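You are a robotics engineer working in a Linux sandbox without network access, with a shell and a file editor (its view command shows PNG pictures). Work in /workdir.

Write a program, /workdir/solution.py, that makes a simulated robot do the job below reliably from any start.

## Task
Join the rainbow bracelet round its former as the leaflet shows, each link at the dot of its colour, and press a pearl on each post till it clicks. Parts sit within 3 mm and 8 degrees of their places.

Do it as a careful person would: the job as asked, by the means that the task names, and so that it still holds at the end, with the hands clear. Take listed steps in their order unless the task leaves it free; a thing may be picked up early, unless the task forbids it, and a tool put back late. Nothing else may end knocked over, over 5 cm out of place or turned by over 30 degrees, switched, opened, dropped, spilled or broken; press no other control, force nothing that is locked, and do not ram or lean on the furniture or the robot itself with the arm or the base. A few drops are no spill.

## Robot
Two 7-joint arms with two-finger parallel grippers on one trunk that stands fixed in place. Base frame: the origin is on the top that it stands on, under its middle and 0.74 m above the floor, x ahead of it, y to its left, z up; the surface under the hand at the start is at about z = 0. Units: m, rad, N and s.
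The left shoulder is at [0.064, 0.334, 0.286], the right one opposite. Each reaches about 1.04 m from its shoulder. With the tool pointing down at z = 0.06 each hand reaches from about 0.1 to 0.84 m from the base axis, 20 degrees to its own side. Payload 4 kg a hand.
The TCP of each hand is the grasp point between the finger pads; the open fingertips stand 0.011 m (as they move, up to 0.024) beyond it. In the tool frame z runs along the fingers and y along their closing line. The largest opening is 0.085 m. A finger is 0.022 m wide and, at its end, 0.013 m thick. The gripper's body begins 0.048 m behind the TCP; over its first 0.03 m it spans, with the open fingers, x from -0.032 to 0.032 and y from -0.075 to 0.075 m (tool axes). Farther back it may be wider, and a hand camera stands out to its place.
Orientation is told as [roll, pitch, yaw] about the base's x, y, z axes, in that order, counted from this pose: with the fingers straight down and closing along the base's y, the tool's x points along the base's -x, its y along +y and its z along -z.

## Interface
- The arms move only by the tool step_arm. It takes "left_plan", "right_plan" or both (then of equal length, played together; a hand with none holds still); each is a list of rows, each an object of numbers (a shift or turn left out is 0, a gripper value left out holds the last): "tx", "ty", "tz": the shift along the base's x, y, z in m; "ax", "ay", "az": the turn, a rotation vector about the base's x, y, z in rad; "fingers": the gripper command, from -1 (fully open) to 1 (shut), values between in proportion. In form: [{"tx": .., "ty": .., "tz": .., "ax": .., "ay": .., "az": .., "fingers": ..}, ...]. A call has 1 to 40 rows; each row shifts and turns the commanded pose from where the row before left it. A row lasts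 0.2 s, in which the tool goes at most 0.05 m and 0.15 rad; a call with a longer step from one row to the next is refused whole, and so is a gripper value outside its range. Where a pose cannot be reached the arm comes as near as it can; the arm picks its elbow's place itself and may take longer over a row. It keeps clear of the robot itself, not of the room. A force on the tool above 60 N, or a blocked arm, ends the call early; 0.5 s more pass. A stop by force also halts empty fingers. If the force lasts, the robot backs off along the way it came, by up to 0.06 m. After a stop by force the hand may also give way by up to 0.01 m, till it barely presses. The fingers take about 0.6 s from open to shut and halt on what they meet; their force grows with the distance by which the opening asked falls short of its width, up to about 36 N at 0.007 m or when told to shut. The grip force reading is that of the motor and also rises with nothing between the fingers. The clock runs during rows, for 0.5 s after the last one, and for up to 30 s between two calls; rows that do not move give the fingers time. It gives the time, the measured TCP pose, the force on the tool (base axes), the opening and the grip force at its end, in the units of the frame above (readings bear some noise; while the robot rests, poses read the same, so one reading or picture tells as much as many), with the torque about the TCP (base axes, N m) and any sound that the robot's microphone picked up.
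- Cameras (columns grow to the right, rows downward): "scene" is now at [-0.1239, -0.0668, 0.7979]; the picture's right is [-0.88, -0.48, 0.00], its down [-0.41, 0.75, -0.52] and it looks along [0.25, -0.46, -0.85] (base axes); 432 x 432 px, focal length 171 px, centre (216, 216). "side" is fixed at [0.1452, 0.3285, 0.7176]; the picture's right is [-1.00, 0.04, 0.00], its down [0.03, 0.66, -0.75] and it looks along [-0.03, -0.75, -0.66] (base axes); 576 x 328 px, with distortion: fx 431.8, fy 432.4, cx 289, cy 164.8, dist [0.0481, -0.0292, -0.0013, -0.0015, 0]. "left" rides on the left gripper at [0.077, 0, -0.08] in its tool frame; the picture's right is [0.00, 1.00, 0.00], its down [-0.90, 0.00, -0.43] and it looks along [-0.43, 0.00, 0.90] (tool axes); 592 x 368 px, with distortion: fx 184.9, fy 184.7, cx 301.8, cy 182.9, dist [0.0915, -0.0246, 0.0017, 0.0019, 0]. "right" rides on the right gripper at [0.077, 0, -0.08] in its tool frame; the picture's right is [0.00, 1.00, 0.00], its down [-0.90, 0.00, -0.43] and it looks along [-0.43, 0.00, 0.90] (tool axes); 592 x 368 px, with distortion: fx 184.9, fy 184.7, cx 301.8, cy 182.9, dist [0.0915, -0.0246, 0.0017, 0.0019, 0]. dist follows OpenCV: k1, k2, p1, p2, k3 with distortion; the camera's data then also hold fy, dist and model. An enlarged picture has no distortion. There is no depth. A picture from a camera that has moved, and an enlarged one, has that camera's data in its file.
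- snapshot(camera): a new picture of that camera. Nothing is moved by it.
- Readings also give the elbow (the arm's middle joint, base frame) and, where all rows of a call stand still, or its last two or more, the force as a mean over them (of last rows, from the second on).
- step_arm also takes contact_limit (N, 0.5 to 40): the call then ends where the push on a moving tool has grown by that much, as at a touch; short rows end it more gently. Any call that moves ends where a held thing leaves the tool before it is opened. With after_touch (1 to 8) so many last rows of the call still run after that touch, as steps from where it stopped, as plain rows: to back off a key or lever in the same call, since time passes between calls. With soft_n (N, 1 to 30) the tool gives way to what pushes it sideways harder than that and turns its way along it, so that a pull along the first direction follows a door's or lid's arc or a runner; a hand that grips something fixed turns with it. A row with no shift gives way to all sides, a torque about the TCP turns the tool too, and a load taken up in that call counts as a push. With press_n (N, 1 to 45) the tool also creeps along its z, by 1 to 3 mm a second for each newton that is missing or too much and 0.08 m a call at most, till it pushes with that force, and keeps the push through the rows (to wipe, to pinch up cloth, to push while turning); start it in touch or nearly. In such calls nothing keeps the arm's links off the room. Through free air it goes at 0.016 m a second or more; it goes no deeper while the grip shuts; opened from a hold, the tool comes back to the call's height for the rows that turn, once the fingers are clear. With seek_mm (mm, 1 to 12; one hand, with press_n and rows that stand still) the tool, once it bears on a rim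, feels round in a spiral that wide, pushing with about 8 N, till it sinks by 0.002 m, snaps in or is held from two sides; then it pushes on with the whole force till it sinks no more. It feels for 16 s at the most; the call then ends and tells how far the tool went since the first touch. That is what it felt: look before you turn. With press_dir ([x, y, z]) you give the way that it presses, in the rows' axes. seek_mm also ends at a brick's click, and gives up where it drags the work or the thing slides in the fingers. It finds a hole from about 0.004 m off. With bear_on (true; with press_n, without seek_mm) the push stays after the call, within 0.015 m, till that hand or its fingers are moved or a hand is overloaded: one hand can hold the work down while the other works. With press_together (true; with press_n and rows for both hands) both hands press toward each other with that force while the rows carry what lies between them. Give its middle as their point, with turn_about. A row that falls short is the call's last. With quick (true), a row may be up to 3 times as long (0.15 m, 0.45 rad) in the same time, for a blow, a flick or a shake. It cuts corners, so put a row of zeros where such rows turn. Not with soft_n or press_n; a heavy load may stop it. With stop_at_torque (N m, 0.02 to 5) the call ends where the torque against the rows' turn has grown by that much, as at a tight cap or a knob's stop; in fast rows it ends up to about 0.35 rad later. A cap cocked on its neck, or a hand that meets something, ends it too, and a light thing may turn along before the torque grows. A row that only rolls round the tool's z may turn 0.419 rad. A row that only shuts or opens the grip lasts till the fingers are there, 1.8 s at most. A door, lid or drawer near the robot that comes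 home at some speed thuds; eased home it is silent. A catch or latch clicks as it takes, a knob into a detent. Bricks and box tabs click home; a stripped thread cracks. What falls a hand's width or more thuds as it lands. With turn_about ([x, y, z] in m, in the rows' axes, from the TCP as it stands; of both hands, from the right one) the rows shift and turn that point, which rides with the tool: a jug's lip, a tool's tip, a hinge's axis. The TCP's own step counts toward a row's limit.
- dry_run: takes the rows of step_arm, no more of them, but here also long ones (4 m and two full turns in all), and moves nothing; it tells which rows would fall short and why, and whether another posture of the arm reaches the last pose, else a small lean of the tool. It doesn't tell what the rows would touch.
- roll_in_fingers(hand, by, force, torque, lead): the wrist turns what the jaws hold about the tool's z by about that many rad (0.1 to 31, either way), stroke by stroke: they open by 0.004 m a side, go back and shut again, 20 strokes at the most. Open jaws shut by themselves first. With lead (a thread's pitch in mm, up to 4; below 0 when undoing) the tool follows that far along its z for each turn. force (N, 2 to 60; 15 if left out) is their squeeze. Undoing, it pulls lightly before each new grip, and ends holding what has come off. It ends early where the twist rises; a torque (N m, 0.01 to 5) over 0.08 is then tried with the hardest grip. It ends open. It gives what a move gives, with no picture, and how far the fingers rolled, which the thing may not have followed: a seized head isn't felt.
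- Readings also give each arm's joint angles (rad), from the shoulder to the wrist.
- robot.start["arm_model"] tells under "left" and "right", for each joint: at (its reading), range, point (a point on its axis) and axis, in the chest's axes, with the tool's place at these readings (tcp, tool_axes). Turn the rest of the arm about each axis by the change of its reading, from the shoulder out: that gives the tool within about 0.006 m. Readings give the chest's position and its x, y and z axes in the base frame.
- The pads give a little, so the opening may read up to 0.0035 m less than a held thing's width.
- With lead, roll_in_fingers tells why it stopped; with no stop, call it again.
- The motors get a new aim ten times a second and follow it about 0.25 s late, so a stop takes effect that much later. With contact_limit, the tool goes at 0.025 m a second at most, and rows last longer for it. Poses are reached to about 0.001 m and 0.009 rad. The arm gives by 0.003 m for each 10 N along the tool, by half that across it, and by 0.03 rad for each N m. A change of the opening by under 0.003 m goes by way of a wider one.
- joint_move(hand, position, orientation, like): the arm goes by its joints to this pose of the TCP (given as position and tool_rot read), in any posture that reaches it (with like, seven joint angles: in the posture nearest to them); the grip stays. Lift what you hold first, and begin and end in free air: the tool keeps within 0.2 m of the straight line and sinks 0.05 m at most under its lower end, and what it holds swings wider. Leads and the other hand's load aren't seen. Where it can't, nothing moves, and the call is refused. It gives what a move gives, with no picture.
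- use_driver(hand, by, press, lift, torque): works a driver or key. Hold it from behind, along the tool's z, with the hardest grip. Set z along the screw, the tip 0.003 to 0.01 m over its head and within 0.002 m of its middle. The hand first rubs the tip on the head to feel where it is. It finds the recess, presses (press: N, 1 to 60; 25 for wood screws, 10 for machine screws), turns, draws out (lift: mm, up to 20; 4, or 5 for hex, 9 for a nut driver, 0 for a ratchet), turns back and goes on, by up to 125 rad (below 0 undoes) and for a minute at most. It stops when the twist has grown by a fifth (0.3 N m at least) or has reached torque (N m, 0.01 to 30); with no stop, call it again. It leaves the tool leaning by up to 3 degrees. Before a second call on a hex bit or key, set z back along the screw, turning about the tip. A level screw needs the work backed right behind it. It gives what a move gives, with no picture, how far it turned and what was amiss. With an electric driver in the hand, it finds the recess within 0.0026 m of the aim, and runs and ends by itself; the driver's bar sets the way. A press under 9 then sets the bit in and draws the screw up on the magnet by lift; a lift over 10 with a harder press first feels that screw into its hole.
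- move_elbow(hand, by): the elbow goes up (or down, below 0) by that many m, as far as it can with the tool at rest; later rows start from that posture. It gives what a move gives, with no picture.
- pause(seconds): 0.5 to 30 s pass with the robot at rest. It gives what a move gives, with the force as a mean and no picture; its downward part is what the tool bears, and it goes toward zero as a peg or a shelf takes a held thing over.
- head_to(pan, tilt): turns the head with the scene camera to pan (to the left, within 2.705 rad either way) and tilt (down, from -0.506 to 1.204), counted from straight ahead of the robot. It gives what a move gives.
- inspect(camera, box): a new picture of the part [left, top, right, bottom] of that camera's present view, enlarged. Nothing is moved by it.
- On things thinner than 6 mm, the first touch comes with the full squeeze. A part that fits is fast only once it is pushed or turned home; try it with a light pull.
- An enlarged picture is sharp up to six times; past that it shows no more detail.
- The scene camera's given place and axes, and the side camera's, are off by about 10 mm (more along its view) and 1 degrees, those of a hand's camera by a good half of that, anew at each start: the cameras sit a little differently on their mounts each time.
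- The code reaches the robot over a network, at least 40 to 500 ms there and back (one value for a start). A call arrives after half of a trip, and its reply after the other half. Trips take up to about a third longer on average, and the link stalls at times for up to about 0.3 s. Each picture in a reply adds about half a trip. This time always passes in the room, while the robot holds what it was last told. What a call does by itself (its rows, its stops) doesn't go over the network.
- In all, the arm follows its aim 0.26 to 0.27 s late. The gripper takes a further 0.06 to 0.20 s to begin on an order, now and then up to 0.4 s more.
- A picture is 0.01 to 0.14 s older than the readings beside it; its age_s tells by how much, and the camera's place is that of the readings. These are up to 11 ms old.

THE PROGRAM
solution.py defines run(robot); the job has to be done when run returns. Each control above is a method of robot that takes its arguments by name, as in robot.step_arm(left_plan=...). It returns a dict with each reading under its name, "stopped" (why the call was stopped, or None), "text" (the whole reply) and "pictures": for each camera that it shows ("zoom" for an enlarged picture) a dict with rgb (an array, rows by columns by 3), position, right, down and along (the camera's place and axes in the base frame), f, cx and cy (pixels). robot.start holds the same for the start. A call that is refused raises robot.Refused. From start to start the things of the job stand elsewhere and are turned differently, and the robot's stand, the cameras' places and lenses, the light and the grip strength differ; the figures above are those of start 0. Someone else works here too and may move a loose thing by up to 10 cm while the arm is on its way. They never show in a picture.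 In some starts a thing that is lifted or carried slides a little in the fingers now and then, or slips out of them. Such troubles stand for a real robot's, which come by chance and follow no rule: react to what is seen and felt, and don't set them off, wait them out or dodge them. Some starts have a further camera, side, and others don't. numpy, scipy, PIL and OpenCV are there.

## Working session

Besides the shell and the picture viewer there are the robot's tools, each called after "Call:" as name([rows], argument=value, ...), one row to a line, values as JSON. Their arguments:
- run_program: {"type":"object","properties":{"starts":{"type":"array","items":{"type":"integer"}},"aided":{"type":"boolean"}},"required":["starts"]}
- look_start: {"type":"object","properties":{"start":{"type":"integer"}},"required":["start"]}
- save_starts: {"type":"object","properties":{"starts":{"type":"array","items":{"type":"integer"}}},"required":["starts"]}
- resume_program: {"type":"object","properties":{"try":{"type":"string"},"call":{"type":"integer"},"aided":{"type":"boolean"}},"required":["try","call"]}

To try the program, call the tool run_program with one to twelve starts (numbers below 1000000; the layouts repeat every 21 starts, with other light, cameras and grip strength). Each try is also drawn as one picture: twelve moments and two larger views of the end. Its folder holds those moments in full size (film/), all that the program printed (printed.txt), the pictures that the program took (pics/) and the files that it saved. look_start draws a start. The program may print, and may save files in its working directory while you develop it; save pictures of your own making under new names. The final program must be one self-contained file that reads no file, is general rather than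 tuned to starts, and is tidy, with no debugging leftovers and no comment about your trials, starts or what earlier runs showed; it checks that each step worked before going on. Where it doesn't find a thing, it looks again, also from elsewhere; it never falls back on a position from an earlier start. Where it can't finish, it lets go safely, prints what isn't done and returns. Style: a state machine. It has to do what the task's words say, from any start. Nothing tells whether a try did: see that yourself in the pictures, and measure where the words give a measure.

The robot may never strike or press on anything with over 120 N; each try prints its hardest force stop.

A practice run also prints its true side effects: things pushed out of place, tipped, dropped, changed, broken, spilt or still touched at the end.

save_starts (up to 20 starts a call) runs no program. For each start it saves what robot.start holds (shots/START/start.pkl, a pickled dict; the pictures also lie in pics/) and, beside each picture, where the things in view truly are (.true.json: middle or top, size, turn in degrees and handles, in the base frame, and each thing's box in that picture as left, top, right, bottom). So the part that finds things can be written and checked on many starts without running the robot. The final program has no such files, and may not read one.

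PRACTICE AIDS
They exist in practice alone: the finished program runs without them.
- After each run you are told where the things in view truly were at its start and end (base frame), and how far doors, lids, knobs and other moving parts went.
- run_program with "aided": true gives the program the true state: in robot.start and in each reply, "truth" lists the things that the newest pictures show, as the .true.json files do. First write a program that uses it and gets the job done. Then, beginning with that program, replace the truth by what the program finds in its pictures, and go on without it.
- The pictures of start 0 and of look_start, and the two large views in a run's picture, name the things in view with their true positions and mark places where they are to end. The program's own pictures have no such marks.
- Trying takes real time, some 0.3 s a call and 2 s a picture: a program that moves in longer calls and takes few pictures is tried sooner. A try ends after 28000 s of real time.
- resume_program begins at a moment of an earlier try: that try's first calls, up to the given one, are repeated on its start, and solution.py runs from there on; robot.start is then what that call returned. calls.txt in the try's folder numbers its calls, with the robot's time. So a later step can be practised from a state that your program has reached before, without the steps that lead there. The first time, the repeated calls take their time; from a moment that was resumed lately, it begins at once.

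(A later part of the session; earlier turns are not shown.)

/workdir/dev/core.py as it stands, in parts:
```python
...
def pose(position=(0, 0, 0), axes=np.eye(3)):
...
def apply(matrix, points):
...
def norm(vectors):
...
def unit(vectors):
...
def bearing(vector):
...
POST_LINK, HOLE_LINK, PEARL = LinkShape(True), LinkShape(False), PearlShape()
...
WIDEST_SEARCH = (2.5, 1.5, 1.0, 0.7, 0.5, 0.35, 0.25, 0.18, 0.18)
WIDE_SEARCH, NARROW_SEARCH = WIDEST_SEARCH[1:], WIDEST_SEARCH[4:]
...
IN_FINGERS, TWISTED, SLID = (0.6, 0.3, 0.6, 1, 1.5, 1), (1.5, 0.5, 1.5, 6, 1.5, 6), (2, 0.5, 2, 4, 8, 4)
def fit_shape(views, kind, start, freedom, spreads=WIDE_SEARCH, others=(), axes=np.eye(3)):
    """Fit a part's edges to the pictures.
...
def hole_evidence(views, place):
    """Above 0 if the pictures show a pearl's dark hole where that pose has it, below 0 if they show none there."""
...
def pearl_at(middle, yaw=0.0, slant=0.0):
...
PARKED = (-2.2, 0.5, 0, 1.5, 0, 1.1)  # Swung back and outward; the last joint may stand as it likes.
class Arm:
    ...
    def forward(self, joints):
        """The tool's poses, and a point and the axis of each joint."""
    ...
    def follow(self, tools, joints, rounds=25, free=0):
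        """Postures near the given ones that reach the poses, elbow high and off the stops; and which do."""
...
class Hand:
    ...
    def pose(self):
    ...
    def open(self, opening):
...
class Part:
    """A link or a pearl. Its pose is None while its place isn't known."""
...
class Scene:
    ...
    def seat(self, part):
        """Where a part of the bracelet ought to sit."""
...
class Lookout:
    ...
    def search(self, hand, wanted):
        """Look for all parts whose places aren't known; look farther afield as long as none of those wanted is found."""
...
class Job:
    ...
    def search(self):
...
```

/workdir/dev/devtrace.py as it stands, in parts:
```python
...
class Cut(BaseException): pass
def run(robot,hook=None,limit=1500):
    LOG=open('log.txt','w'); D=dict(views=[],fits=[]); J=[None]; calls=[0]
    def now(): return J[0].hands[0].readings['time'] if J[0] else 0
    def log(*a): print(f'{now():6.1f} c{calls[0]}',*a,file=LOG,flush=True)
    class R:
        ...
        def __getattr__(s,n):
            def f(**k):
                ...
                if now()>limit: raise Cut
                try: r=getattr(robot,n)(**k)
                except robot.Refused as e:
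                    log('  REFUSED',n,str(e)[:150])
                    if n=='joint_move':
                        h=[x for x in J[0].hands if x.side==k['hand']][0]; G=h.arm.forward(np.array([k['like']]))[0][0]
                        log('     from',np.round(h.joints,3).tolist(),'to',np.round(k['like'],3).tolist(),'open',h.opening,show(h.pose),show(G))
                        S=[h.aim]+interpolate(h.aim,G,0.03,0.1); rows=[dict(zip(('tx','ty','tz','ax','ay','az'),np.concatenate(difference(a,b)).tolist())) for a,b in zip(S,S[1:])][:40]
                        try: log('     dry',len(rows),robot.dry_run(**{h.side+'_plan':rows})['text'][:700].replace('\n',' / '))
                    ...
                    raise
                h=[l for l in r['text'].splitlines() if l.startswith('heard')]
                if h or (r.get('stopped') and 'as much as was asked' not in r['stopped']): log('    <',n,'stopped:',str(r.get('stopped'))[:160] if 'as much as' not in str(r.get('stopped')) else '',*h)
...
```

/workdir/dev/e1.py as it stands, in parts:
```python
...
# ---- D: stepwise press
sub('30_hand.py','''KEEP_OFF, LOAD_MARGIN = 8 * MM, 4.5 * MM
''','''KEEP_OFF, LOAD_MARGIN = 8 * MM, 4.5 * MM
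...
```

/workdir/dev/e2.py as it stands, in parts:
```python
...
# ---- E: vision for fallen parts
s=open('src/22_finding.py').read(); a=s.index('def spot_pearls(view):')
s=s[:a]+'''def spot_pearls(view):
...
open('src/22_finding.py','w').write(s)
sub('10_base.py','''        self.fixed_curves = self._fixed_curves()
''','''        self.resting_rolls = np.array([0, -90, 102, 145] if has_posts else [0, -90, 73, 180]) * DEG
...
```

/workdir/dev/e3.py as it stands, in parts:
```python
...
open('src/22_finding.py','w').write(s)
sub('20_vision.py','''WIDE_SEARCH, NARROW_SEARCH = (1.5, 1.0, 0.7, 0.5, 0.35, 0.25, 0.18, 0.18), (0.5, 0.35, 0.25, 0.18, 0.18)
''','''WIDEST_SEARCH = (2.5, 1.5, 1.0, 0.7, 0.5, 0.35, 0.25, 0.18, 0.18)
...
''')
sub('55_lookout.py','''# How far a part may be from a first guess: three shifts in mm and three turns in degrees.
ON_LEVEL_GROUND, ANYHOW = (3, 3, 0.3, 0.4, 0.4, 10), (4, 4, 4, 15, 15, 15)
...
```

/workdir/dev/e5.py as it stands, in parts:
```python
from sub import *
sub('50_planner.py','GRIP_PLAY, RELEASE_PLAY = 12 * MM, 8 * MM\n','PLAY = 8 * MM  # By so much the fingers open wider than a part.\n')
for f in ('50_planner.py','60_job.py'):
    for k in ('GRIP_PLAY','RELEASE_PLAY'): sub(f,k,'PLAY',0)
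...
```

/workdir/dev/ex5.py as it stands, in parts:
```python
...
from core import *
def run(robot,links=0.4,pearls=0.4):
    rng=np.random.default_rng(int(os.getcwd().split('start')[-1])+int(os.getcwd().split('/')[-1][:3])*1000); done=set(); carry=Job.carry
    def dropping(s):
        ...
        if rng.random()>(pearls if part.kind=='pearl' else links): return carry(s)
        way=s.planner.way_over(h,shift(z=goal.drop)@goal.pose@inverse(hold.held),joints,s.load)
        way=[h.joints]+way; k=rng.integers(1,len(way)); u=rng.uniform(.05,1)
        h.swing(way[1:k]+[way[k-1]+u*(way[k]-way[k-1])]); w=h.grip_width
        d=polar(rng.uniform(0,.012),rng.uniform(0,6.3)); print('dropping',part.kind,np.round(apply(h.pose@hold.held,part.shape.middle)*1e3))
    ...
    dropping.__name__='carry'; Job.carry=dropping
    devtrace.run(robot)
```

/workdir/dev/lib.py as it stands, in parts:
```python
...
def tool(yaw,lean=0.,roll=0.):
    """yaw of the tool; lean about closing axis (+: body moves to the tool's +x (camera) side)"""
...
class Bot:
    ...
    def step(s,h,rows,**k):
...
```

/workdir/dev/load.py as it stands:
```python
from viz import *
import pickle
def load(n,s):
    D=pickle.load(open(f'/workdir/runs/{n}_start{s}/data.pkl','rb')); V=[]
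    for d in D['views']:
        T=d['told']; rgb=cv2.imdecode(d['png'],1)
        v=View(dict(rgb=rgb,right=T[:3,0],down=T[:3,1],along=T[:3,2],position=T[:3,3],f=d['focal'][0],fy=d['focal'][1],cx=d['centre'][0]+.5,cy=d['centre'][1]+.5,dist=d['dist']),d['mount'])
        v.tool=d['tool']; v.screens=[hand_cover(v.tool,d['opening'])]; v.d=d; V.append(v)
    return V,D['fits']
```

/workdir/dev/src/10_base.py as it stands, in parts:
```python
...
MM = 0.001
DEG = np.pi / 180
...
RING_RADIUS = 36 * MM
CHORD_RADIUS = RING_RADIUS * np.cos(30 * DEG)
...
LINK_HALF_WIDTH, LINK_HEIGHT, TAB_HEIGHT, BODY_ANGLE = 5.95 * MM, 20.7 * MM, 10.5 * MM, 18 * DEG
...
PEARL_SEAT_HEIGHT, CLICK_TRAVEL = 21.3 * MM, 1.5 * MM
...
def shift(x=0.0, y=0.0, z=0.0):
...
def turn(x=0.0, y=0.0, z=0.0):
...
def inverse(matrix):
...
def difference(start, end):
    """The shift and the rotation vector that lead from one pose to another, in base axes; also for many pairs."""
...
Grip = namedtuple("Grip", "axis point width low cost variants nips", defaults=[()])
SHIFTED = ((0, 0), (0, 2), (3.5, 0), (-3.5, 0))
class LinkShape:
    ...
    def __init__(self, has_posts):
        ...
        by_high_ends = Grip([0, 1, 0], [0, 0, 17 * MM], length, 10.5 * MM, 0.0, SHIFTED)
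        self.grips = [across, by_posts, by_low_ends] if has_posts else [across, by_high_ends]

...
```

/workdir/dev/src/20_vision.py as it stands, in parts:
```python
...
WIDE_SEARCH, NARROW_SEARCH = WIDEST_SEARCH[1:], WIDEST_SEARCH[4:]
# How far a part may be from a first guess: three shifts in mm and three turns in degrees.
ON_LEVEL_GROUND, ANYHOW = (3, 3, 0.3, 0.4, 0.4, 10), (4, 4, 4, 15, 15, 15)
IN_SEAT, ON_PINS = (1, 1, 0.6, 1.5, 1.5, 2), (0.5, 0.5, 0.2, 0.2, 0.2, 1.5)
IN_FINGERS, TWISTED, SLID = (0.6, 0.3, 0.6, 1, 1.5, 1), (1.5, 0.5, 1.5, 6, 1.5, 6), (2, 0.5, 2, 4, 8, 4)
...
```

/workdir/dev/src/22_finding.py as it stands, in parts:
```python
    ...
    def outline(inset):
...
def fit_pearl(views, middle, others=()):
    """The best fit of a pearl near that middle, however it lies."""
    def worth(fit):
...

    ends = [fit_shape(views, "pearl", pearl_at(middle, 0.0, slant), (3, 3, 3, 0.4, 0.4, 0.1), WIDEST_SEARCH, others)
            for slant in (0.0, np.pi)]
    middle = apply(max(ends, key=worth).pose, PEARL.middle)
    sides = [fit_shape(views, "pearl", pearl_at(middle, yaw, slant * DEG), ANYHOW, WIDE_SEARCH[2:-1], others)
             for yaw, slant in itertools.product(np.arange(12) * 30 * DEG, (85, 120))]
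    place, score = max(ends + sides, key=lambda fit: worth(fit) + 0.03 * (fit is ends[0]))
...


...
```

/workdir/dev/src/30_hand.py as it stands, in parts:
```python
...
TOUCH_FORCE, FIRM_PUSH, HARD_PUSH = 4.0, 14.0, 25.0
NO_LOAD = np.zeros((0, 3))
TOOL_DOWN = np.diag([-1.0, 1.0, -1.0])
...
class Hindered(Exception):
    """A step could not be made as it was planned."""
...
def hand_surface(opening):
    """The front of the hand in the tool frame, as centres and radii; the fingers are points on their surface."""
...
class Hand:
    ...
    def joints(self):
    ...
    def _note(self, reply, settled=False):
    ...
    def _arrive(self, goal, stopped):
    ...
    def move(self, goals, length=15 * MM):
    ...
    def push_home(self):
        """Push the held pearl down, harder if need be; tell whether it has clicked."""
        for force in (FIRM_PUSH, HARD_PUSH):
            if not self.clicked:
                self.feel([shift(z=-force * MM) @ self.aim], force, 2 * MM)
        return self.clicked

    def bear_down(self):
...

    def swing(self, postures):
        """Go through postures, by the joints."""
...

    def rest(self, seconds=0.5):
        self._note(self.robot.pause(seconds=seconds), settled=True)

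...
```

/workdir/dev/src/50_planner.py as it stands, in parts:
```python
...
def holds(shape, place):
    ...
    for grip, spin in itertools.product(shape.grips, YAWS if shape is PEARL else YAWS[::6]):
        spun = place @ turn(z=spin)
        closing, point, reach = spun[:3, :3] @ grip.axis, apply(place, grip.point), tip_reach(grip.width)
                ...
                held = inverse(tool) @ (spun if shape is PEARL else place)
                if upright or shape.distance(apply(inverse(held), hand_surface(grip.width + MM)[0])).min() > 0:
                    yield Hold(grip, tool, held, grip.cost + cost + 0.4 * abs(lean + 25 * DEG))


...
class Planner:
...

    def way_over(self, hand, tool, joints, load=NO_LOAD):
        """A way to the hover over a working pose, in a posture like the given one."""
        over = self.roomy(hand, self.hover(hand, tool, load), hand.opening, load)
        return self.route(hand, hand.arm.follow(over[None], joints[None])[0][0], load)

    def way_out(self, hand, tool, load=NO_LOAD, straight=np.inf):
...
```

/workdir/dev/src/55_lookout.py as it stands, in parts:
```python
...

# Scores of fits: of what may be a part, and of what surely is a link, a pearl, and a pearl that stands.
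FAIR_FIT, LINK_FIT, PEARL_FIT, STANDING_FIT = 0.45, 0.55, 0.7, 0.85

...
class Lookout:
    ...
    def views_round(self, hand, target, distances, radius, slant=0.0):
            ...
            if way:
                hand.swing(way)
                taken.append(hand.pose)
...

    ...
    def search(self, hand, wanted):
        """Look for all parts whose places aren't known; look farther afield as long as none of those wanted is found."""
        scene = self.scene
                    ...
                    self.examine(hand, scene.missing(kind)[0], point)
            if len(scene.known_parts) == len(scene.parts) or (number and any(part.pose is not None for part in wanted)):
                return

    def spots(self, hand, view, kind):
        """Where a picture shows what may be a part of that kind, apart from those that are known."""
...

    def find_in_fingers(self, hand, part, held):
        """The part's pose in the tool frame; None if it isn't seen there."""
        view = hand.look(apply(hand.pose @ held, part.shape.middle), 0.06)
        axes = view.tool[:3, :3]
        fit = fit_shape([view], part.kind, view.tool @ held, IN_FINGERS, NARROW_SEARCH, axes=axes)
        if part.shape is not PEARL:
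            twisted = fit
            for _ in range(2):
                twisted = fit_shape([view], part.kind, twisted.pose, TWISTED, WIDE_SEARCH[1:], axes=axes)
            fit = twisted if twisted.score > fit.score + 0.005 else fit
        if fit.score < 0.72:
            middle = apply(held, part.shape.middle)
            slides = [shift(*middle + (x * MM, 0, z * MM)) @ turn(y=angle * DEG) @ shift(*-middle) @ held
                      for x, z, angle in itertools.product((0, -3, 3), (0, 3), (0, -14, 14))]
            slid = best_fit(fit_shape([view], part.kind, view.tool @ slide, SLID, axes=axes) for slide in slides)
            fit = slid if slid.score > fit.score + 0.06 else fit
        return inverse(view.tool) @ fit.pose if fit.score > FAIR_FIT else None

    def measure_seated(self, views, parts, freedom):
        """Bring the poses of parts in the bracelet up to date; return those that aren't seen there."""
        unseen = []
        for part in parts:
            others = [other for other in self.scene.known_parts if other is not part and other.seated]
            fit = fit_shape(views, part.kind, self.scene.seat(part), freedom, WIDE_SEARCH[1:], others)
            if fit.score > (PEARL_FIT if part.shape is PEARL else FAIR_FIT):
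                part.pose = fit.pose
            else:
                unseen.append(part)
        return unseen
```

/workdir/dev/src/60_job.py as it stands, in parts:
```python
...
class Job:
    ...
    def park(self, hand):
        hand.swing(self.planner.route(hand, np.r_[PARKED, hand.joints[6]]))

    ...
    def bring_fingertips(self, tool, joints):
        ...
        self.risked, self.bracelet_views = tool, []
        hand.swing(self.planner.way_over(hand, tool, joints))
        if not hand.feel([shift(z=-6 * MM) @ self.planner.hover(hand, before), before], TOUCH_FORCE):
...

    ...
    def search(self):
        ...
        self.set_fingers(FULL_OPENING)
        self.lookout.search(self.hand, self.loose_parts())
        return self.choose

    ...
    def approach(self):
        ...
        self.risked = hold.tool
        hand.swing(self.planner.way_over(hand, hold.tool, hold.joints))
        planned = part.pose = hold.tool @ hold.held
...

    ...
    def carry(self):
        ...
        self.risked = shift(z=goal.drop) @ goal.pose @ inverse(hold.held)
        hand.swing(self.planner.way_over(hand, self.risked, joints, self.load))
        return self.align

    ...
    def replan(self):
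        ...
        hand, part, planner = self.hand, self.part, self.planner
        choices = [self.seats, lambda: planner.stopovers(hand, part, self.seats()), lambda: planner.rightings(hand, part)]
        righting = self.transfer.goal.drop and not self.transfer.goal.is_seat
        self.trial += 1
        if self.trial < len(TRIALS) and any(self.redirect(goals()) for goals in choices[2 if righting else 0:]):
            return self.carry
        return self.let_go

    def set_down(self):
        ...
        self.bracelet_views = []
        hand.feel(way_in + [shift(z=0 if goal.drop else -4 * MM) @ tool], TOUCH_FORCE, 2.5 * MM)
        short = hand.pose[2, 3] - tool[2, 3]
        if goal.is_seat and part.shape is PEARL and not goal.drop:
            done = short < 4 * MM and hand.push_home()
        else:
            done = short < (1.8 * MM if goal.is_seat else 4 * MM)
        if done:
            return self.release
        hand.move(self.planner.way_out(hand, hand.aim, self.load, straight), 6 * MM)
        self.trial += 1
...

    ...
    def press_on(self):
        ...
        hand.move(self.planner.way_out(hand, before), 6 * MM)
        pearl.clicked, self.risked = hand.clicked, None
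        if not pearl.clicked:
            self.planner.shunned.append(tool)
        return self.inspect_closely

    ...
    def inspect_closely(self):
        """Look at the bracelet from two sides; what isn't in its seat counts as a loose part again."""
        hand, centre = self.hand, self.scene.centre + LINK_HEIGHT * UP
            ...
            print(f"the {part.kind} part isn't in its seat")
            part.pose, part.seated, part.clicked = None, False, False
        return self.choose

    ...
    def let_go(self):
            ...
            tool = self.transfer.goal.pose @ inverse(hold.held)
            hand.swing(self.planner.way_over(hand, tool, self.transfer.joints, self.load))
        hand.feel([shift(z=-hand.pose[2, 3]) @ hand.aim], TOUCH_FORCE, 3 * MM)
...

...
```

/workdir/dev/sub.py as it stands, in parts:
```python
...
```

```bash
cd /workdir; cat > dev/t42.py <<'E'
import glob,re,numpy as np,collections
for pat in ('026','028','029','03'):
  H=[];Lk=[]
  for f in sorted(glob.glob(f'/workdir/runs/{pat}*_*/log.txt')):
    L=open(f).read().splitlines(); st=''
    for i,l in enumerate(L):
        m=re.search(r'c\d+ ([A-Z_]+) ',l)
        if m: st=m.group(1)
        m=re.search(r'  ring (.*) \[([\d, ]+)\] (.*) [\d.]+s',l)
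        if m and st in('INSPECT_CLOSELY',):
            t=m.group(1).split(); n=len(t)//2; sc=list(map(float,m.group(3).split()))[-n:]
            z=[(t[2*k],float(t[2*k+1].split('/')[1]),sc[k]) for k in range(n) if '?' not in t[2*k]]
            c=np.median([0]+[b for a,b,s in z if a!='pe'])
            H+=[b-c for a,b,s in z if a=='pe' and s>.7]; Lk+=[b-c for a,b,s in z if a!='pe']
  print(pat,'pearls',np.histogram(H,np.arange(-1.1,2,.2))[0],'links',np.percentile(Lk,[0,1,99,100]).round(1))
print(np.arange(-1.0,1.9,.2).round(1))
E
python3 dev/t42.py
```

```text
026 pearls [ 0  0  0  1  8 13 12  4  2  0  5  9  0  0  0] links [-1.5 -0.9  0.9  1.1]
028 pearls [ 0  0  0  1 26 67 52  6  0  4 66 19  2  0  0] links [-0.7 -0.4  0.7  0.8]
029 pearls [ 0  0  0  0  0  0  0  0  0  0 15 16  0  0  0] links [-0.3 -0.3  0.4  0.5]
03 pearls [ 0  0  4 15 21 53 23  0  0  0  0  0  0  0  0] links [-0.8 -0.6  0.6  3. ]
[-1.  -0.8 -0.6 -0.4 -0.2 -0.   0.2  0.4  0.6  0.8  1.   1.2  1.4  1.6
  1.8]
```

```bash
cd /workdir/dev; cat viz.py | head -30; cat > t43.py <<'E'
from load import *
import glob
out=[]
for d in sorted(glob.glob('/workdir/runs/03[013]_*')):
    n,s=d.split('/')[-1].split('_start'); V,F=load(n,s)
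    for f in F:
        if f['by']=='find_in_fingers' and f['kind']=='pearl' and f['freedom']==IN_FINGERS:
            v=V[f['views'][0]]; st=f['start']; mid=apply(st,PEARL.middle); sight=unit(mid-v.eye); y=v.tool[:3,1]; x=unit(np.cross(y,sight)); ax=np.column_stack([x,np.cross(sight,x),sight])
            a=fit_shape([v],'pearl',st,(0.8,0.4,0.3,.5,.5,.5),NARROW_SEARCH,axes=ax); b=fit_shape([v],'pearl',st,(3,0.5,0.3,.5,.5,.5),WIDEST_SEARCH,axes=ax)
            da,db,do=[(apply(p,PEARL.middle)-mid)@ax*1e3 for p in(a.pose,b.pose,f['pose'])]
            out.append((n,s,v.d['time'],f['views'][0],a.score,b.score,da[0],db[0],do[0],da[1]))
o=np.array([x[4:] for x in out]); print(len(o),np.percentile(o,[0,5,50,95,100],axis=0).round(2))
for x in out:
    if abs(x[6]-x[7])>.3 or abs(x[7])>1.1 or x[4]<.6: print(x[:2],x[3],np.round(x[4:],2))
E
python3 t43.py; python3 -c "
import pickle
D=pickle.load(open('/workdir/runs/031_start51/data.pkl','rb'))
print([t for t in D['views'][360]['truth'] if 'pearl c' in t['name']][:2])"
```

```text
from core import *
from mont import mont
def draw(view,kind,T,hidden=None,im=None,col=(0,255,0)):
    im=view.rgb.copy() if im is None else im
    P=apply(T,shape_of(kind).contour(apply(inverse(T),view.eye))[0])
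    if hidden is not None: P=P[~hidden(P,view.eye)]
    for u in view.project(P): cv2.circle(im,(int(u[0]*16),int(u[1]*16)),12,col,-1,cv2.LINE_AA,4)
    return im
def show(T): return np.round(T[:3,3]*1e3,2).tolist(),np.round(Rotation.from_matrix(T[:3,:3]).as_euler('xyz',degrees=True),1).tolist()
[{'name': 'pearl cap', 'centre': [0.13, -0.244, 0.039], 'size': [0.013, 0.013, 0.011], 'yaw': -88.0, 'tilt': 0, 'foot_top_z': [0.034, 0.045]}, {'name': 'pearl cap', 'centre': [0.224, -0.373, 0.006], 'size': [0.013, 0.013, 0.011], 'yaw': 76.0, 'tilt': 180, 'foot_top_z': [0.0, 0.011]}]Traceback (most recent call last):
  File "/workdir/dev/t43.py", line 5, in <module>
    n,s=d.split('/')[-1].split('_start'); V,F=load(n,s)
                                              ~~~~^^^^^
  File "/workdir/dev/load.py", line 4, in load
    D=pickle.load(open(f'/workdir/runs/{n}_start{s}/data.pkl','rb')); V=[]
                  ~~~~^^^^^^^^^^^^^^^^^^^^^^^^^^^^^^^^^^^^^^^^^^^^^
FileNotFoundError: [Errno 2] No such file or directory: '/workdir/runs/030_start49/data.pkl'
```

```bash
cd /workdir/dev; sed -i "s#glob.glob('/workdir/runs/03\[013\]_\*')#[x[:-9] for x in glob.glob('/workdir/runs/03[013]_*/data.pkl')+glob.glob('/workdir/runs/026_*/data.pkl')]#; s#f\['freedom'\]==IN_FINGERS#tuple(f['freedom'])==IN_FINGERS#" t43.py; python3 t43.py
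```

```text
109 [[ 0.3   0.47 -1.37 -1.39 -1.39 -0.55]
 [ 0.62  0.62 -0.82 -0.82 -0.82 -0.37]
 [ 0.8   0.8  -0.    0.   -0.    0.03]
 [ 0.88  0.89  0.76  0.82  0.75  0.33]
 [ 0.91  0.91  1.46  1.97  1.43  0.46]]
('026', '29') 54 [ 0.88  0.89  1.46  1.46  1.43 -0.21]
('030', '48') 113 [0.49 0.47 0.14 0.15 0.07 0.06]
('031', '51') 154 [0.82 0.82 1.33 1.34 1.34 0.23]
('031', '51') 306 [ 0.57  0.57 -0.23 -0.23 -0.26  0.18]
('031', '51') 348 [ 0.61  0.61 -1.15 -1.17 -1.14  0.22]
('031', '51') 353 [0.54 0.56 0.55 0.65 0.67 0.18]
('031', '51') 423 [ 0.71  0.72 -1.09 -1.11 -1.07 -0.15]
('031', '51') 499 [ 0.59  0.59 -0.47 -0.47 -0.41  0.07]
('031', '51') 554 [ 0.64  0.65 -1.37 -1.39 -1.39 -0.08]
('031', '51') 573 [ 0.3   0.75 -0.42  1.97 -0.4   0.1 ]
('031', '52') 66 [ 0.84  0.85  1.21  1.3   1.18 -0.25]
```

```bash
cd /workdir/dev; cat > t44.py <<'E'
from load import *
import glob
def cases():
    for d in sorted(x[:-9] for x in glob.glob('/workdir/runs/03[01]_*/data.pkl')):
        n,s=d.split('/')[-1].split('_start'); V,F=load(n,s); seen=set()
        for f in F:
            if f['kind']=='pearl' and len(f['views'])==3 and tuple(f['views']) not in seen and f['by'] in('<listcomp>','fit_pearl') :
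                seen.add(tuple(f['views'])); mid=apply(f['start'],PEARL.middle)
                T=[t for k in f['views'] for t in V[k].d['truth'] if t['name']=='pearl cap' and norm(np.array(t['centre'])-mid)<.008]
                if T: yield n,s,[V[k] for k in f['views']],mid,[Part(*o) for o in f['others']],T[0]
if __name__=='__main__':
  for n,s,views,mid,others,t in cases():
    if t['tilt'] in(0,180): 
        if np.random.rand()>.25: continue
    def worth(fit): return fit.score+hole_evidence(views,fit.pose)
    ends=[fit_shape(views,'pearl',pearl_at(mid,0.0,sl),(3,3,3,.4,.4,.1),WIDEST_SEARCH,others) for sl in(0,np.pi)]
    m=apply(max(ends,key=worth).pose,PEARL.middle); r=[]
    for sl in(85,105,126):
        b=max((fit_shape(views,'pearl',pearl_at(m,y,sl*DEG),(3,3,3,.7,.7,15),WIDE_SEARCH[2:-1],others) for y in YAWS),key=worth)
        r.append(f'{sl}: {b.score:.2f} {worth(b):.2f} y{bearing(b.pose[:3,2])/DEG:.0f}')
    print(n,s,views[0].d['time'],t['tilt'],'|',' '.join(f'{worth(e):.2f}' for e in ends),'|',' | '.join(r))
E
python3 t44.py | cut -c1-130
```

```text
031 47 856.7 86 | 0.68 0.08 | 85: 0.89 0.89 y-18 | 105: 0.83 0.83 y-25 | 126: 0.58 0.49 y96
031 47 934.4 86 | 0.68 0.11 | 85: 0.91 0.91 y-18 | 105: 0.79 0.80 y164 | 126: 0.70 0.52 y81
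031 47 1011.5 86 | 0.66 0.10 | 85: 0.92 0.92 y-18 | 105: 0.76 0.69 y-20 | 126: 0.67 0.50 y74
031 47 1067.8 85 | 0.69 0.12 | 85: 0.90 0.90 y-13 | 105: 0.78 0.82 y168 | 126: 0.69 0.51 y84
031 47 1153.3 85 | 0.67 0.11 | 85: 0.93 0.93 y-13 | 105: 0.78 0.75 y170 | 126: 0.68 0.50 y87
031 47 1209.4 85 | 0.69 0.11 | 85: 0.93 0.93 y-11 | 105: 0.80 0.72 y170 | 126: 0.67 0.50 y76
031 47 1266.5 85 | 0.67 0.11 | 85: 0.92 0.92 y-13 | 105: 0.80 0.70 y169 | 126: 0.68 0.50 y81
031 47 1323.5 85 | 0.67 0.11 | 85: 0.92 0.92 y-3 | 105: 0.78 0.93 y178 | 126: 0.65 0.53 y95
031 47 1377.2 85 | 0.65 0.09 | 85: 0.90 0.90 y-3 | 105: 0.76 0.86 y178 | 126: 0.64 0.51 y96
031 47 1430.7 127 | 0.71 0.14 | 85: 0.85 0.85 y53 | 105: 0.76 0.88 y159 | 126: 0.80 1.22 y-50
031 47 1508.0 127 | 0.63 0.09 | 85: 0.80 0.80 y58 | 105: 0.72 0.80 y-31 | 126: 0.74 1.15 y-50
031 47 1620.9 127 | 0.66 0.11 | 85: 0.71 0.75 y-138 | 105: 0.73 0.73 y45 | 126: 0.70 1.04 y-46
031 47 1675.9 126 | 0.69 0.13 | 85: 0.85 0.85 y66 | 105: 0.74 0.89 y169 | 126: 0.80 1.20 y-42
031 47 1743.2 126 | 0.68 0.14 | 85: 0.84 0.84 y60 | 105: 0.77 0.84 y-20 | 126: 0.79 1.18 y-41
031 47 1804.3 126 | 0.68 0.13 | 85: 0.85 0.85 y61 | 105: 0.74 0.81 y162 | 126: 0.78 1.17 y-42
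031 47 1919.1 136 | 0.70 0.21 | 85: 0.80 0.80 y71 | 105: 0.72 0.87 y177 | 126: 0.73 1.10 y-31
031 47 1974.6 136 | 0.67 0.25 | 85: 0.73 0.73 y55 | 105: 0.63 0.73 y179 | 126: 0.60 0.84 y-17
031 47 2030.0 136 | 0.70 0.32 | 85: 0.79 0.79 y70 | 105: 0.72 0.83 y174 | 126: 0.71 1.08 y-32
031 47 2201.3 136 | 0.70 0.26 | 85: 0.77 0.77 y-9 | 105: 0.73 0.83 y174 | 126: 0.69 1.03 y-30
031 47 2275.5 136 | 0.67 0.21 | 85: 0.78 0.78 y70 | 105: 0.74 0.87 y176 | 126: 0.70 1.06 y-32
031 47 2335.0 136 | 0.70 0.28 | 85: 0.82 0.82 y69 | 105: 0.73 0.83 y176 | 126: 0.72 1.09 y-32
031 47 2388.9 142 | 0.74 0.61 | 85: 0.79 0.79 y71 | 105: 0.72 0.87 y174 | 126: 0.67 1.05 y-33
031 47 2445.9 151 | 0.76 0.86 | 85: 0.76 0.76 y75 | 105: 0.71 0.86 y180 | 126: 0.64 0.72 y-23
031 47 2495.4 151 | 0.71 0.61 | 85: 0.72 0.72 y-6 | 105: 0.66 0.87 y176 | 126: 0.55 0.75 y155
031 47 2550.3 151 | 0.79 1.11 | 85: 0.78 0.78 y77 | 105: 0.69 0.81 y-178 | 126: 0.68 0.87 y-25
031 47 2645.7 151 | 0.74 1.00 | 85: 0.79 0.79 y68 | 105: 0.71 0.85 y179 | 126: 0.63 0.58 y-24
031 47 2806.5 151 | 0.72 0.58 | 85: 0.73 0.73 y81 | 105: 0.67 0.84 y176 | 126: 0.67 0.73 y-21
031 47 2918.0 151 | 0.78 1.10 | 85: 0.74 0.74 y62 | 105: 0.67 0.81 y-180 | 126: 0.63 0.64 y-28
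031 47 3089.0 151 | 0.77 1.10 | 85: 0.78 0.78 y99 | 105: 0.74 0.86 y-178 | 126: 0.66 0.82 y-40
031 51 1047.2 180 | 0.86 1.21 | 85: 0.79 0.79 y-88 | 105: 0.67 0.67 y-27 | 126: 0.64 0.64 y-23
031 51 1072.5 85 | 0.77 0.18 | 85: 0.93 0.93 y-50 | 105: 0.87 0.87 y-57 | 126: 0.74 0.68 y31
031 51 1135.6 126 | 0.69 0.13 | 85: 0.85 0.85 y53 | 105: 0.78 0.78 y42 | 126: 0.80 1.25 y-54
031 51 1235.5 180 | 0.97 1.35 | 85: 0.69 0.69 y118 | 105: 0.69 0.66 y129 | 126: 0.61 0.42 y59
031 51 1669.8 126 | 0.81 0.22 | 85: 0.80 0.80 y3 | 105: 0.72 0.90 y-178 | 126: 0.88 1.33 y-178
031 51 1791.3 86 | 0.65 0.10 | 85: 0.81 0.96 y92 | 105: 0.77 0.76 y-90 | 126: 0.66 0.43 y-87
031 51 1955.8 86 | 0.69 0.12 | 85: 0.89 0.89 y-32 | 105: 0.77 0.62 y-109 | 126: 0.70 0.55 y-114
031 51 2298.6 85 | 0.74 0.15 | 85: 0.80 0.88 y-59 | 105: 0.73 0.87 y-61 | 126: 0.62 0.40 y-66
031 51 2367.8 86 | 0.60 0.05 | 85: 0.78 0.77 y170 | 105: 0.68 0.81 y171 | 126: 0.58 0.39 y169
031 51 2474.5 0 | 0.95 0.33 | 85: 0.65 0.65 y-55 | 105: 0.64 0.60 y-86 | 126: 0.53 0.28 y-33
031 51 2684.4 180 | 0.79 1.20 | 85: 0.68 0.68 y116 | 105: 0.69 0.63 y129 | 126: 0.58 0.51 y14
031 51 2770.0 85 | 0.66 0.09 | 85: 0.87 0.87 y-117 | 105: 0.74 0.79 y-122 | 126: 0.66 0.63 y-31
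031 51 2899.2 85 | 0.72 0.14 | 85: 0.79 0.79 y-93 | 105: 0.70 0.85 y-101 | 126: 0.57 0.46 y-7
031 51 2961.5 85 | 0.68 0.10 | 85: 0.81 0.84 y163 | 105: 0.66 0.90 y163 | 126: 0.60 0.52 y-12
031 51 3012.7 85 | 0.67 0.10 | 85: 0.87 0.87 y162 | 105: 0.74 0.75 y164 | 126: 0.60 0.30 y-106
031 51 3085.0 180 | 0.85 1.21 | 85: 0.74 0.74 y-115 | 105: 0.61 0.61 y-57 | 126: 0.61 0.56 y-48
031 51 3193.5 85 | 0.65 0.09 | 85: 0.93 0.93 y77 | 105: 0.84 0.82 y77 | 126: 0.64 0.28 y174
031 51 3411.0 85 | 0.70 0.13 | 85: 0.85 0.85 y-125 | 105: 0.74 0.87 y-128 | 126: 0.61 0.54 y-44
031 51 3470.9 180 | 0.91 1.29 | 85: 0.78 0.78 y-117 | 105: 0.75 0.72 y-129 | 126: 0.64 0.60 y-51
031 51 3588.7 85 | 0.69 0.13 | 85: 0.78 0.78 y54 | 105: 0.66 0.65 y49 | 126: 0.55 0.36 y63
031 51 3643.0 0 | 0.88 0.28 | 85: 0.77 0.77 y-87 | 105: 0.74 0.71 y-124 | 126: 0.66 0.60 y-19
031 52 648.6 85 | 0.71 0.14 | 85: 0.92 0.92 y13 | 105: 0.85 0.85 y9 | 126: 0.66 0.40 y103
031 52 696.5 86 | 0.71 0.15 | 85: 0.80 0.80 y9 | 105: 0.72 0.72 y6 | 126: 0.66 0.49 y2
031 52 743.0 86 | 0.67 0.10 | 85: 0.90 0.90 y5 | 105: 0.82 0.81 y4 | 126: 0.67 0.39 y102
031 52 789.9 126 | 0.60 0.05 | 85: 0.72 0.72 y14 | 105: 0.75 0.75 y17 | 126: 0.78 0.93 y12
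031 52 851.4 85 | 0.69 0.12 | 85: 0.89 0.89 y-0 | 105: 0.80 0.79 y0 | 126: 0.64 0.32 y0
031 52 959.4 85 | 0.72 0.14 | 85: 0.92 0.92 y-1 | 105: 0.82 0.80 y1 | 126: 0.62 0.32 y-12
031 52 1336.5 85 | 0.66 0.09 | 85: 0.84 0.84 y151 | 105: 0.75 0.74 y-29 | 126: 0.67 0.39 y-29
031 52 1487.5 85 | 0.61 0.08 | 85: 0.91 0.91 y119 | 105: 0.88 0.88 y120 | 126: 0.62 0.31 y31
```

```bash
cd /workdir/dev; cat > e40.py <<'E'
from sub import *
# A: safe joint travel
between('30_hand.py','    def swing(self, postures):','    def rest(self','''    def swing(self, joints):
        """Go to a posture by the joints; tell whether the arm has ended in it. A way that is refused is halved."""
        goal = self.arm.forward(joints[None])[0][0]
        angles = Rotation.from_matrix(goal[:3, :3] @ TOOL_DOWN).as_euler("xyz")
        try:
            stopped = self._note(self.robot.joint_move(hand=self.side, position=(goal[:3, 3] - self.bias).tolist(),
                                                       orientation=angles.tolist(), like=joints.tolist()))
        except self.robot.Refused:
            if np.abs(joints - self.joints).max() > 2 * LIKE_POSTURE:
                return self.swing((joints + self.joints) / 2) and self.swing(joints)
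            self.move([goal], 15 * MM)
        else:
            if not self._arrive(goal, stopped):
                raise Hindered(stopped or "the arm fell short")
        return np.abs(joints - self.joints).max() < LIKE_POSTURE

''')
sub('30_hand.py','NO_LOAD = np.zeros((0, 3))','LIKE_POSTURE = 0.25  # By so much a joint may differ from what was planned.\nNO_LOAD = np.zeros((0, 3))')
sub('50_planner.py','''    def way_over(self, hand, tool, joints, load=NO_LOAD):
        """A way to the hover over a working pose, in a posture like the given one."""
        over = self.roomy(hand, self.hover(hand, tool, load), hand.opening, load)
        return self.route(hand, hand.arm.follow(over[None], joints[None])[0][0], load)
''','''    def travel(self, hand, way, load=NO_LOAD):
        """Take the arm through the postures of a way; where it strays from them, the rest is planned anew."""
        for _ in range(4):
            if all(hand.swing(joints) for joints in way):
                return
            miss, spin = difference(hand.pose, hand.arm.forward(way[-1][None])[0][0])
            if norm(miss) < 4 * MM and norm(spin) < 0.04:
                return
            way = self.route(hand, way[-1], load)
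        raise Hindered("the arm keeps straying from its way")

    def travel_over(self, hand, tool, joints, load=NO_LOAD):
        """Take the hand to the hover over a working pose, in a posture like the given one."""
        over = self.roomy(hand, self.hover(hand, tool, load), hand.opening, load)
        self.travel(hand, self.route(hand, hand.arm.follow(over[None], joints[None])[0][0], load), load)
''')
sub('55_lookout.py','hand.swing(way)','self.planner.travel(hand, way)')
sub('60_job.py','hand.swing(self.planner.route(hand, np.r_[PARKED, hand.joints[6]]))','self.planner.travel(hand, self.planner.route(hand, np.r_[PARKED, hand.joints[6]]))')
sub('60_job.py','hand.swing(self.planner.way_over(hand, tool, joints))','self.planner.travel_over(hand, tool, joints)')
sub('60_job.py','hand.swing(self.planner.way_over(hand, hold.tool, hold.joints))','self.planner.travel_over(hand, hold.tool, hold.joints)')
sub('60_job.py','hand.swing(self.planner.way_over(hand, self.risked, joints, self.load))','self.planner.travel_over(hand, self.risked, joints, self.load)')
sub('60_job.py','hand.swing(self.planner.way_over(hand, tool, self.transfer.joints, self.load))','self.planner.travel_over(hand, tool, self.transfer.joints, self.load)')
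# B: pearl in the fingers
between('55_lookout.py','    def find_in_fingers(','    def measure_seated(','''    def find_in_fingers(self, hand, part, held):
        """The part's pose in the tool frame; None if it isn't seen there."""
        middle = apply(held, part.shape.middle)
        view = hand.look(apply(hand.pose, middle), 0.06)
        start, axes = view.tool @ held, view.tool[:3, :3]
        if part.shape is PEARL:
            # Neither its turn nor its distance from the camera shows in its round outline.
            sight = unit(apply(view.tool, middle) - view.eye)
            across = unit(np.cross(axes[:, 1], sight))
            fit = fit_shape([view], part.kind, start, ACROSS_SIGHT, WIDEST_SEARCH, axes=np.c_[across, np.cross(sight, across), sight])
        else:
            fit = twisted = fit_shape([view], part.kind, start, IN_FINGERS, NARROW_SEARCH, axes=axes)
            for _ in range(2):
                twisted = fit_shape([view], part.kind, twisted.pose, TWISTED, WIDE_SEARCH[1:], axes=axes)
            fit = twisted if twisted.score > fit.score + 0.005 else fit
            if fit.score < 0.72:
                slides = [shift(*middle + (x * MM, 0, z * MM)) @ turn(y=angle * DEG) @ shift(*-middle) @ held
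                          for x, z, angle in itertools.product((0, -3, 3), (0, 3), (0, -14, 14))]
                slid = best_fit(fit_shape([view], part.kind, view.tool @ slide, SLID, axes=axes) for slide in slides)
                fit = slid if slid.score > fit.score + 0.06 else fit
        return inverse(view.tool) @ fit.pose if fit.score > FAIR_FIT else None

''')
sub('20_vision.py','ON_LEVEL_GROUND, ANYHOW = (3, 3, 0.3, 0.4, 0.4, 10), (4, 4, 4, 15, 15, 15)','ON_LEVEL_GROUND, AT_KNOWN_TILT, ANYHOW = (3, 3, 0.3, 0.4, 0.4, 10), (3, 3, 3, 0.5, 0.5, 15), (4, 4, 4, 15, 15, 15)')
sub('20_vision.py','IN_SEAT, ON_PINS = (1, 1, 0.6, 1.5, 1.5, 2), (0.5, 0.5, 0.2, 0.2, 0.2, 1.5)','IN_SEAT, ON_PINS, ACROSS_SIGHT = (1, 1, 0.6, 1.5, 1.5, 2), (0.5, 0.5, 0.2, 0.2, 0.2, 1.5), (3, 0.5, 0.3, 0.5, 0.5, 0.5)')
sub('22_finding.py','''    ends = [fit_shape(views, "pearl", pearl_at(middle, 0.0, slant), (3, 3, 3, 0.4, 0.4, 0.1), WIDEST_SEARCH, others)
            for slant in (0.0, np.pi)]
''','''    ends = [fit_shape(views, "pearl", pearl_at(middle, 0.0, slant), AT_KNOWN_TILT, WIDEST_SEARCH, others) for slant in (0.0, np.pi)]
''')
sub('22_finding.py','''pearl_at(middle, yaw, slant * DEG), ANYHOW, WIDE_SEARCH[2:-1], others)
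             for yaw, slant in itertools.product(np.arange(12) * 30 * DEG, (85, 120))]''','''pearl_at(middle, yaw, slant * DEG), AT_KNOWN_TILT, WIDE_SEARCH[2:-1], others)
             for yaw, slant in itertools.product(np.arange(12) * 30 * DEG, (85, 132))]''')
sub('22_finding.py','"""The best fit of a pearl near that middle, however it lies."""','"""The best fit of a pearl near that middle: on one of its ends, on its side, or leaning in a corner."""')
# C: seated parts
between('55_lookout.py','    def measure_seated(','@@@END@@@','') if False else None
s=open('src/55_lookout.py').read(); s=s[:s.index('    def measure_seated(')]+'''    def measure_seated(self, views, parts, freedom):
        """Bring the poses of parts in the bracelet up to date; return those that aren't seen there.

        What the links have in common of their heights over their seats is the camera's error, and is taken off.
        """
        scene, unseen = self.scene, []
        for part in parts:
            others = [other for other in scene.known_parts if other is not part and other.seated]
            fit = fit_shape(views, part.kind, scene.seat(part), freedom, WIDE_SEARCH[1:], others)
            if fit.score > (PEARL_FIT if part.shape is PEARL else SEATED_FIT):
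                part.pose = fit.pose
            else:
                unseen.append(part)
        seen = [part for part in parts if part not in unseen]
        error = np.median([0.0] + [mismatch(part, scene.seat(part))[1] for part in seen if part.shape is not PEARL])
        for part in seen:
            part.pose = shift(z=-error) @ part.pose
        return unseen
'''; open('src/55_lookout.py','w').write(s)
sub('55_lookout.py','''# Scores of fits: of what may be a part, and of what surely is a link, a pearl, and a pearl that stands.
FAIR_FIT, LINK_FIT, PEARL_FIT, STANDING_FIT = 0.45, 0.55, 0.7, 0.85''','''# Scores of fits: of a link among its neighbours, of a part in the fingers, of a loose link, a pearl, and a pearl that stands.
SEATED_FIT, HELD_FIT, LINK_FIT, PEARL_FIT, STANDING_FIT = 0.33, 0.45, 0.55, 0.7, 0.85''')
sub('55_lookout.py','fit.score > FAIR_FIT else None','fit.score > HELD_FIT else None')
sub('60_job.py','''        """Look at the bracelet from two sides; what isn't in its seat counts as a loose part again."""''','''        """Look at the bracelet from two sides. What isn't in its seat counts as a loose part; a high pearl hasn't clicked."""''')
sub('60_job.py','''            part.pose, part.seated, part.clicked = None, False, False
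        return self.choose''','''            part.pose, part.seated = None, False
        for pearl in self.scene.pearls:
            pearl.clicked &= pearl.seated and mismatch(pearl, self.scene.seat(pearl))[1] < CLICK_TRAVEL / 2
        return self.choose''')
sub('60_job.py','''        pearl.clicked, self.risked = hand.clicked, None
        if not pearl.clicked:
            self.planner.shunned.append(tool)''','''        pearl.clicked, self.risked = True, None
        if not hand.clicked:
            self.planner.shunned.append(tool)''')
sub('60_job.py','''        hand.feel(way_in + [shift(z=0 if goal.drop else -4 * MM) @ tool], TOUCH_FORCE, 2.5 * MM)
        short = hand.pose[2, 3] - tool[2, 3]
        if goal.is_seat and part.shape is PEARL and not goal.drop:
            done = short < 4 * MM and hand.push_home()
        else:
            done = short < (1.8 * MM if goal.is_seat else 4 * MM)
        if done:
            return self.release
''','''        let_fall = goal.is_seat and goal.drop
        hand.feel(way_in + [shift(z=0 if let_fall else -4 * MM - goal.drop) @ tool], TOUCH_FORCE, 2.5 * MM)
        pressed = goal.is_seat and part.shape is PEARL and not let_fall
        if hand.pose[2, 3] - tool[2, 3] < (1.8 * MM if goal.is_seat and not pressed else 4 * MM):
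            if pressed:
                hand.push_home()
            return self.release
''')
sub('30_hand.py','''        """Push the held pearl down, harder if need be; tell whether it has clicked."""''','''        """Push the held pearl down till it clicks, harder if need be."""''')
sub('30_hand.py','''                self.feel([shift(z=-force * MM) @ self.aim], force, 2 * MM)
        return self.clicked
''','''                self.feel([shift(z=-force * MM) @ self.aim], force, 2 * MM)
''')
# D: bounded searches
sub('60_job.py','''        self.lookout.search(self.hand, self.loose_parts())
''','''        if not self.lookout.search(self.hand, self.loose_parts()):
            self.attempts[self.step.name] += MOST_ATTEMPTS // 2
''')
sub('55_lookout.py','''        """Look for all parts whose places aren't known; look farther afield as long as none of those wanted is found."""''','''        """Look for all parts whose places aren't known, ever farther afield; tell whether one of those wanted is found."""''')
sub('55_lookout.py','''any(part.pose is not None for part in wanted)):
                return
''','''any(part.pose is not None for part in wanted)):
                return True
        return False
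''')
# F: replan
sub('60_job.py','''        choices = [self.seats, lambda: planner.stopovers(hand, part, self.seats()), lambda: planner.rightings(hand, part)]
        righting = self.transfer.goal.drop and not self.transfer.goal.is_seat
        self.trial += 1
        if self.trial < len(TRIALS) and any(self.redirect(goals()) for goals in choices[2 if righting else 0:]):
''','''        if self.transfer.goal.drop and not self.transfer.goal.is_seat:
            choices = [lambda: planner.rightings(hand, part)]
        else:
            choices = [self.seats, lambda: planner.stopovers(hand, part, self.seats())]
        self.trial += 1
        if self.trial < len(TRIALS) and any(self.redirect(goals()) for goals in choices):
''')
# E: grips
sub('10_base.py','''        self.grips = [across, by_posts, by_low_ends] if has_posts else [across, by_high_ends]''','''        by_faces = Grip([0, 0, 1], [RING_RADIUS - CHORD_RADIUS, 0, LINK_HEIGHT / 2], LINK_HEIGHT, None, 0.0, SHIFTED)
        self.grips = [across, by_faces] + ([by_posts, by_low_ends] if has_posts else [by_high_ends])''')
sub('50_planner.py','spun = place @ turn(z=spin)','spun = place @ turn(*spin * np.roll(grip.axis, 1))')
sub('50_planner.py','hand_surface(grip.width + MM)[0])).min() > 0:','hand_surface(grip.width + 3 * MM)[0])).min() > 1.1 * MM:')
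E
python3 e40.py && python3 build.py && python3 - <<'E'
s=open('/workdir/dev/devtrace.py').read()
s=s.replace("                try: r=getattr(robot,n)(**k)\n","                t0=now(); q0=n=='joint_move' and np.array(J[0].hands[0].readings[k['hand']+'_joint angles'])\n                try: r=getattr(robot,n)(**k)\n")
s=s.replace("                h=[l for l in r['text']","""                if n=='joint_move':
                    q1=np.array(r[k['hand']+'_joint angles']); D['moves'].append((t0,r['time'],q0,np.array(k['like']),q1))
                    if np.abs(q1-k['like']).max()>.15: log('    STRAYED',np.round(k['like'],2),np.round(q1-k['like'],2))
                h=[l for l in r['text']""")
s=s.replace("D=dict(views=[],fits=[])","D=dict(views=[],fits=[],moves=[])")
open('/workdir/dev/devtrace.py','w').write(s)
s=open('/workdir/dev/ex5.py').read()
s=s.replace("""        way=s.planner.way_over(h,shift(z=goal.drop)@goal.pose@inverse(hold.held),joints,s.load)
""","""        P=s.planner; over=P.roomy(h,P.hover(h,shift(z=goal.drop)@goal.pose@inverse(hold.held),s.load),h.opening,s.load); way=P.route(h,h.arm.follow(over[None],joints[None])[0][0],s.load)
""").replace("h.swing(way[1:k]+[way[k-1]+u*(way[k]-way[k-1])])","P.travel(h,way[1:k]+[way[k-1]+u*(way[k]-way[k-1])],s.load)").replace("def run(robot,links=0.4,pearls=0.4):","def run(robot,links=0.4,pearls=0.4,limit=2500):").replace("devtrace.run(robot)","devtrace.run(robot,limit=limit)")
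open('/workdir/dev/ex5.py','w').write(s)
E
cat t31.py | head -40
```

```text
from core import *
from off import make
job=make(0,(0,0),0); sc=job.scene; pl=job.planner
sc.former=pose((0.1552,-0.2688,DISC_HEIGHT),rotation(UP*45*DEG)); sc.leaflet=pose((0.9,0.5,0)); h=job.hands[0]
sc.bare_table=np.array([[.35,-.1,0],[.35,0,0.]])
for kind,rolls in (('orange',(-90,73,180)),('blue',(-90,102)),('pearl',(85,105,180))):
    part=sc.links.get(kind) or sc.pearls[0]
    for r in rolls:
        part.pose=resting(part.shape,pose((.35,-.2,0))@turn(z=.3)@turn(y=r*DEG),0)
        H=list(holds(part.shape,part.pose)); G=pl.grasps(h,part)
        lean=lambda T:round(np.degrees(np.arctan2(-T[2,0],-T[2,2])))
        print(kind,r,'holds',len(H),'grasps',len(G),sorted(Counter((lean(g.tool),round(g.grip.width*1e3)) for g in G).items())[:6])
        for roll in (0,10,-10,20,-20,30,-30,90,-90,105,-105):
            goals=[Goal(resting(part.shape,pose((.35,-.1,0))@turn(z=y)@turn(y=roll*DEG),0),d,200*d,False) for y in YAWS for d in (.5*MM,3.5*MM,7*MM)]
            t=pl.transfer(h,part,G,goals)
            if t: print('    ->',roll,f'cost {t.cost:.2f} pick {t.hold.cost:.2f} w{t.hold.grip.width*1e3:.0f} lean',lean(t.hold.tool),'->',lean(t.goal.pose@inverse(t.hold.held)),'drop',t.goal.drop)
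    part.pose=None
```

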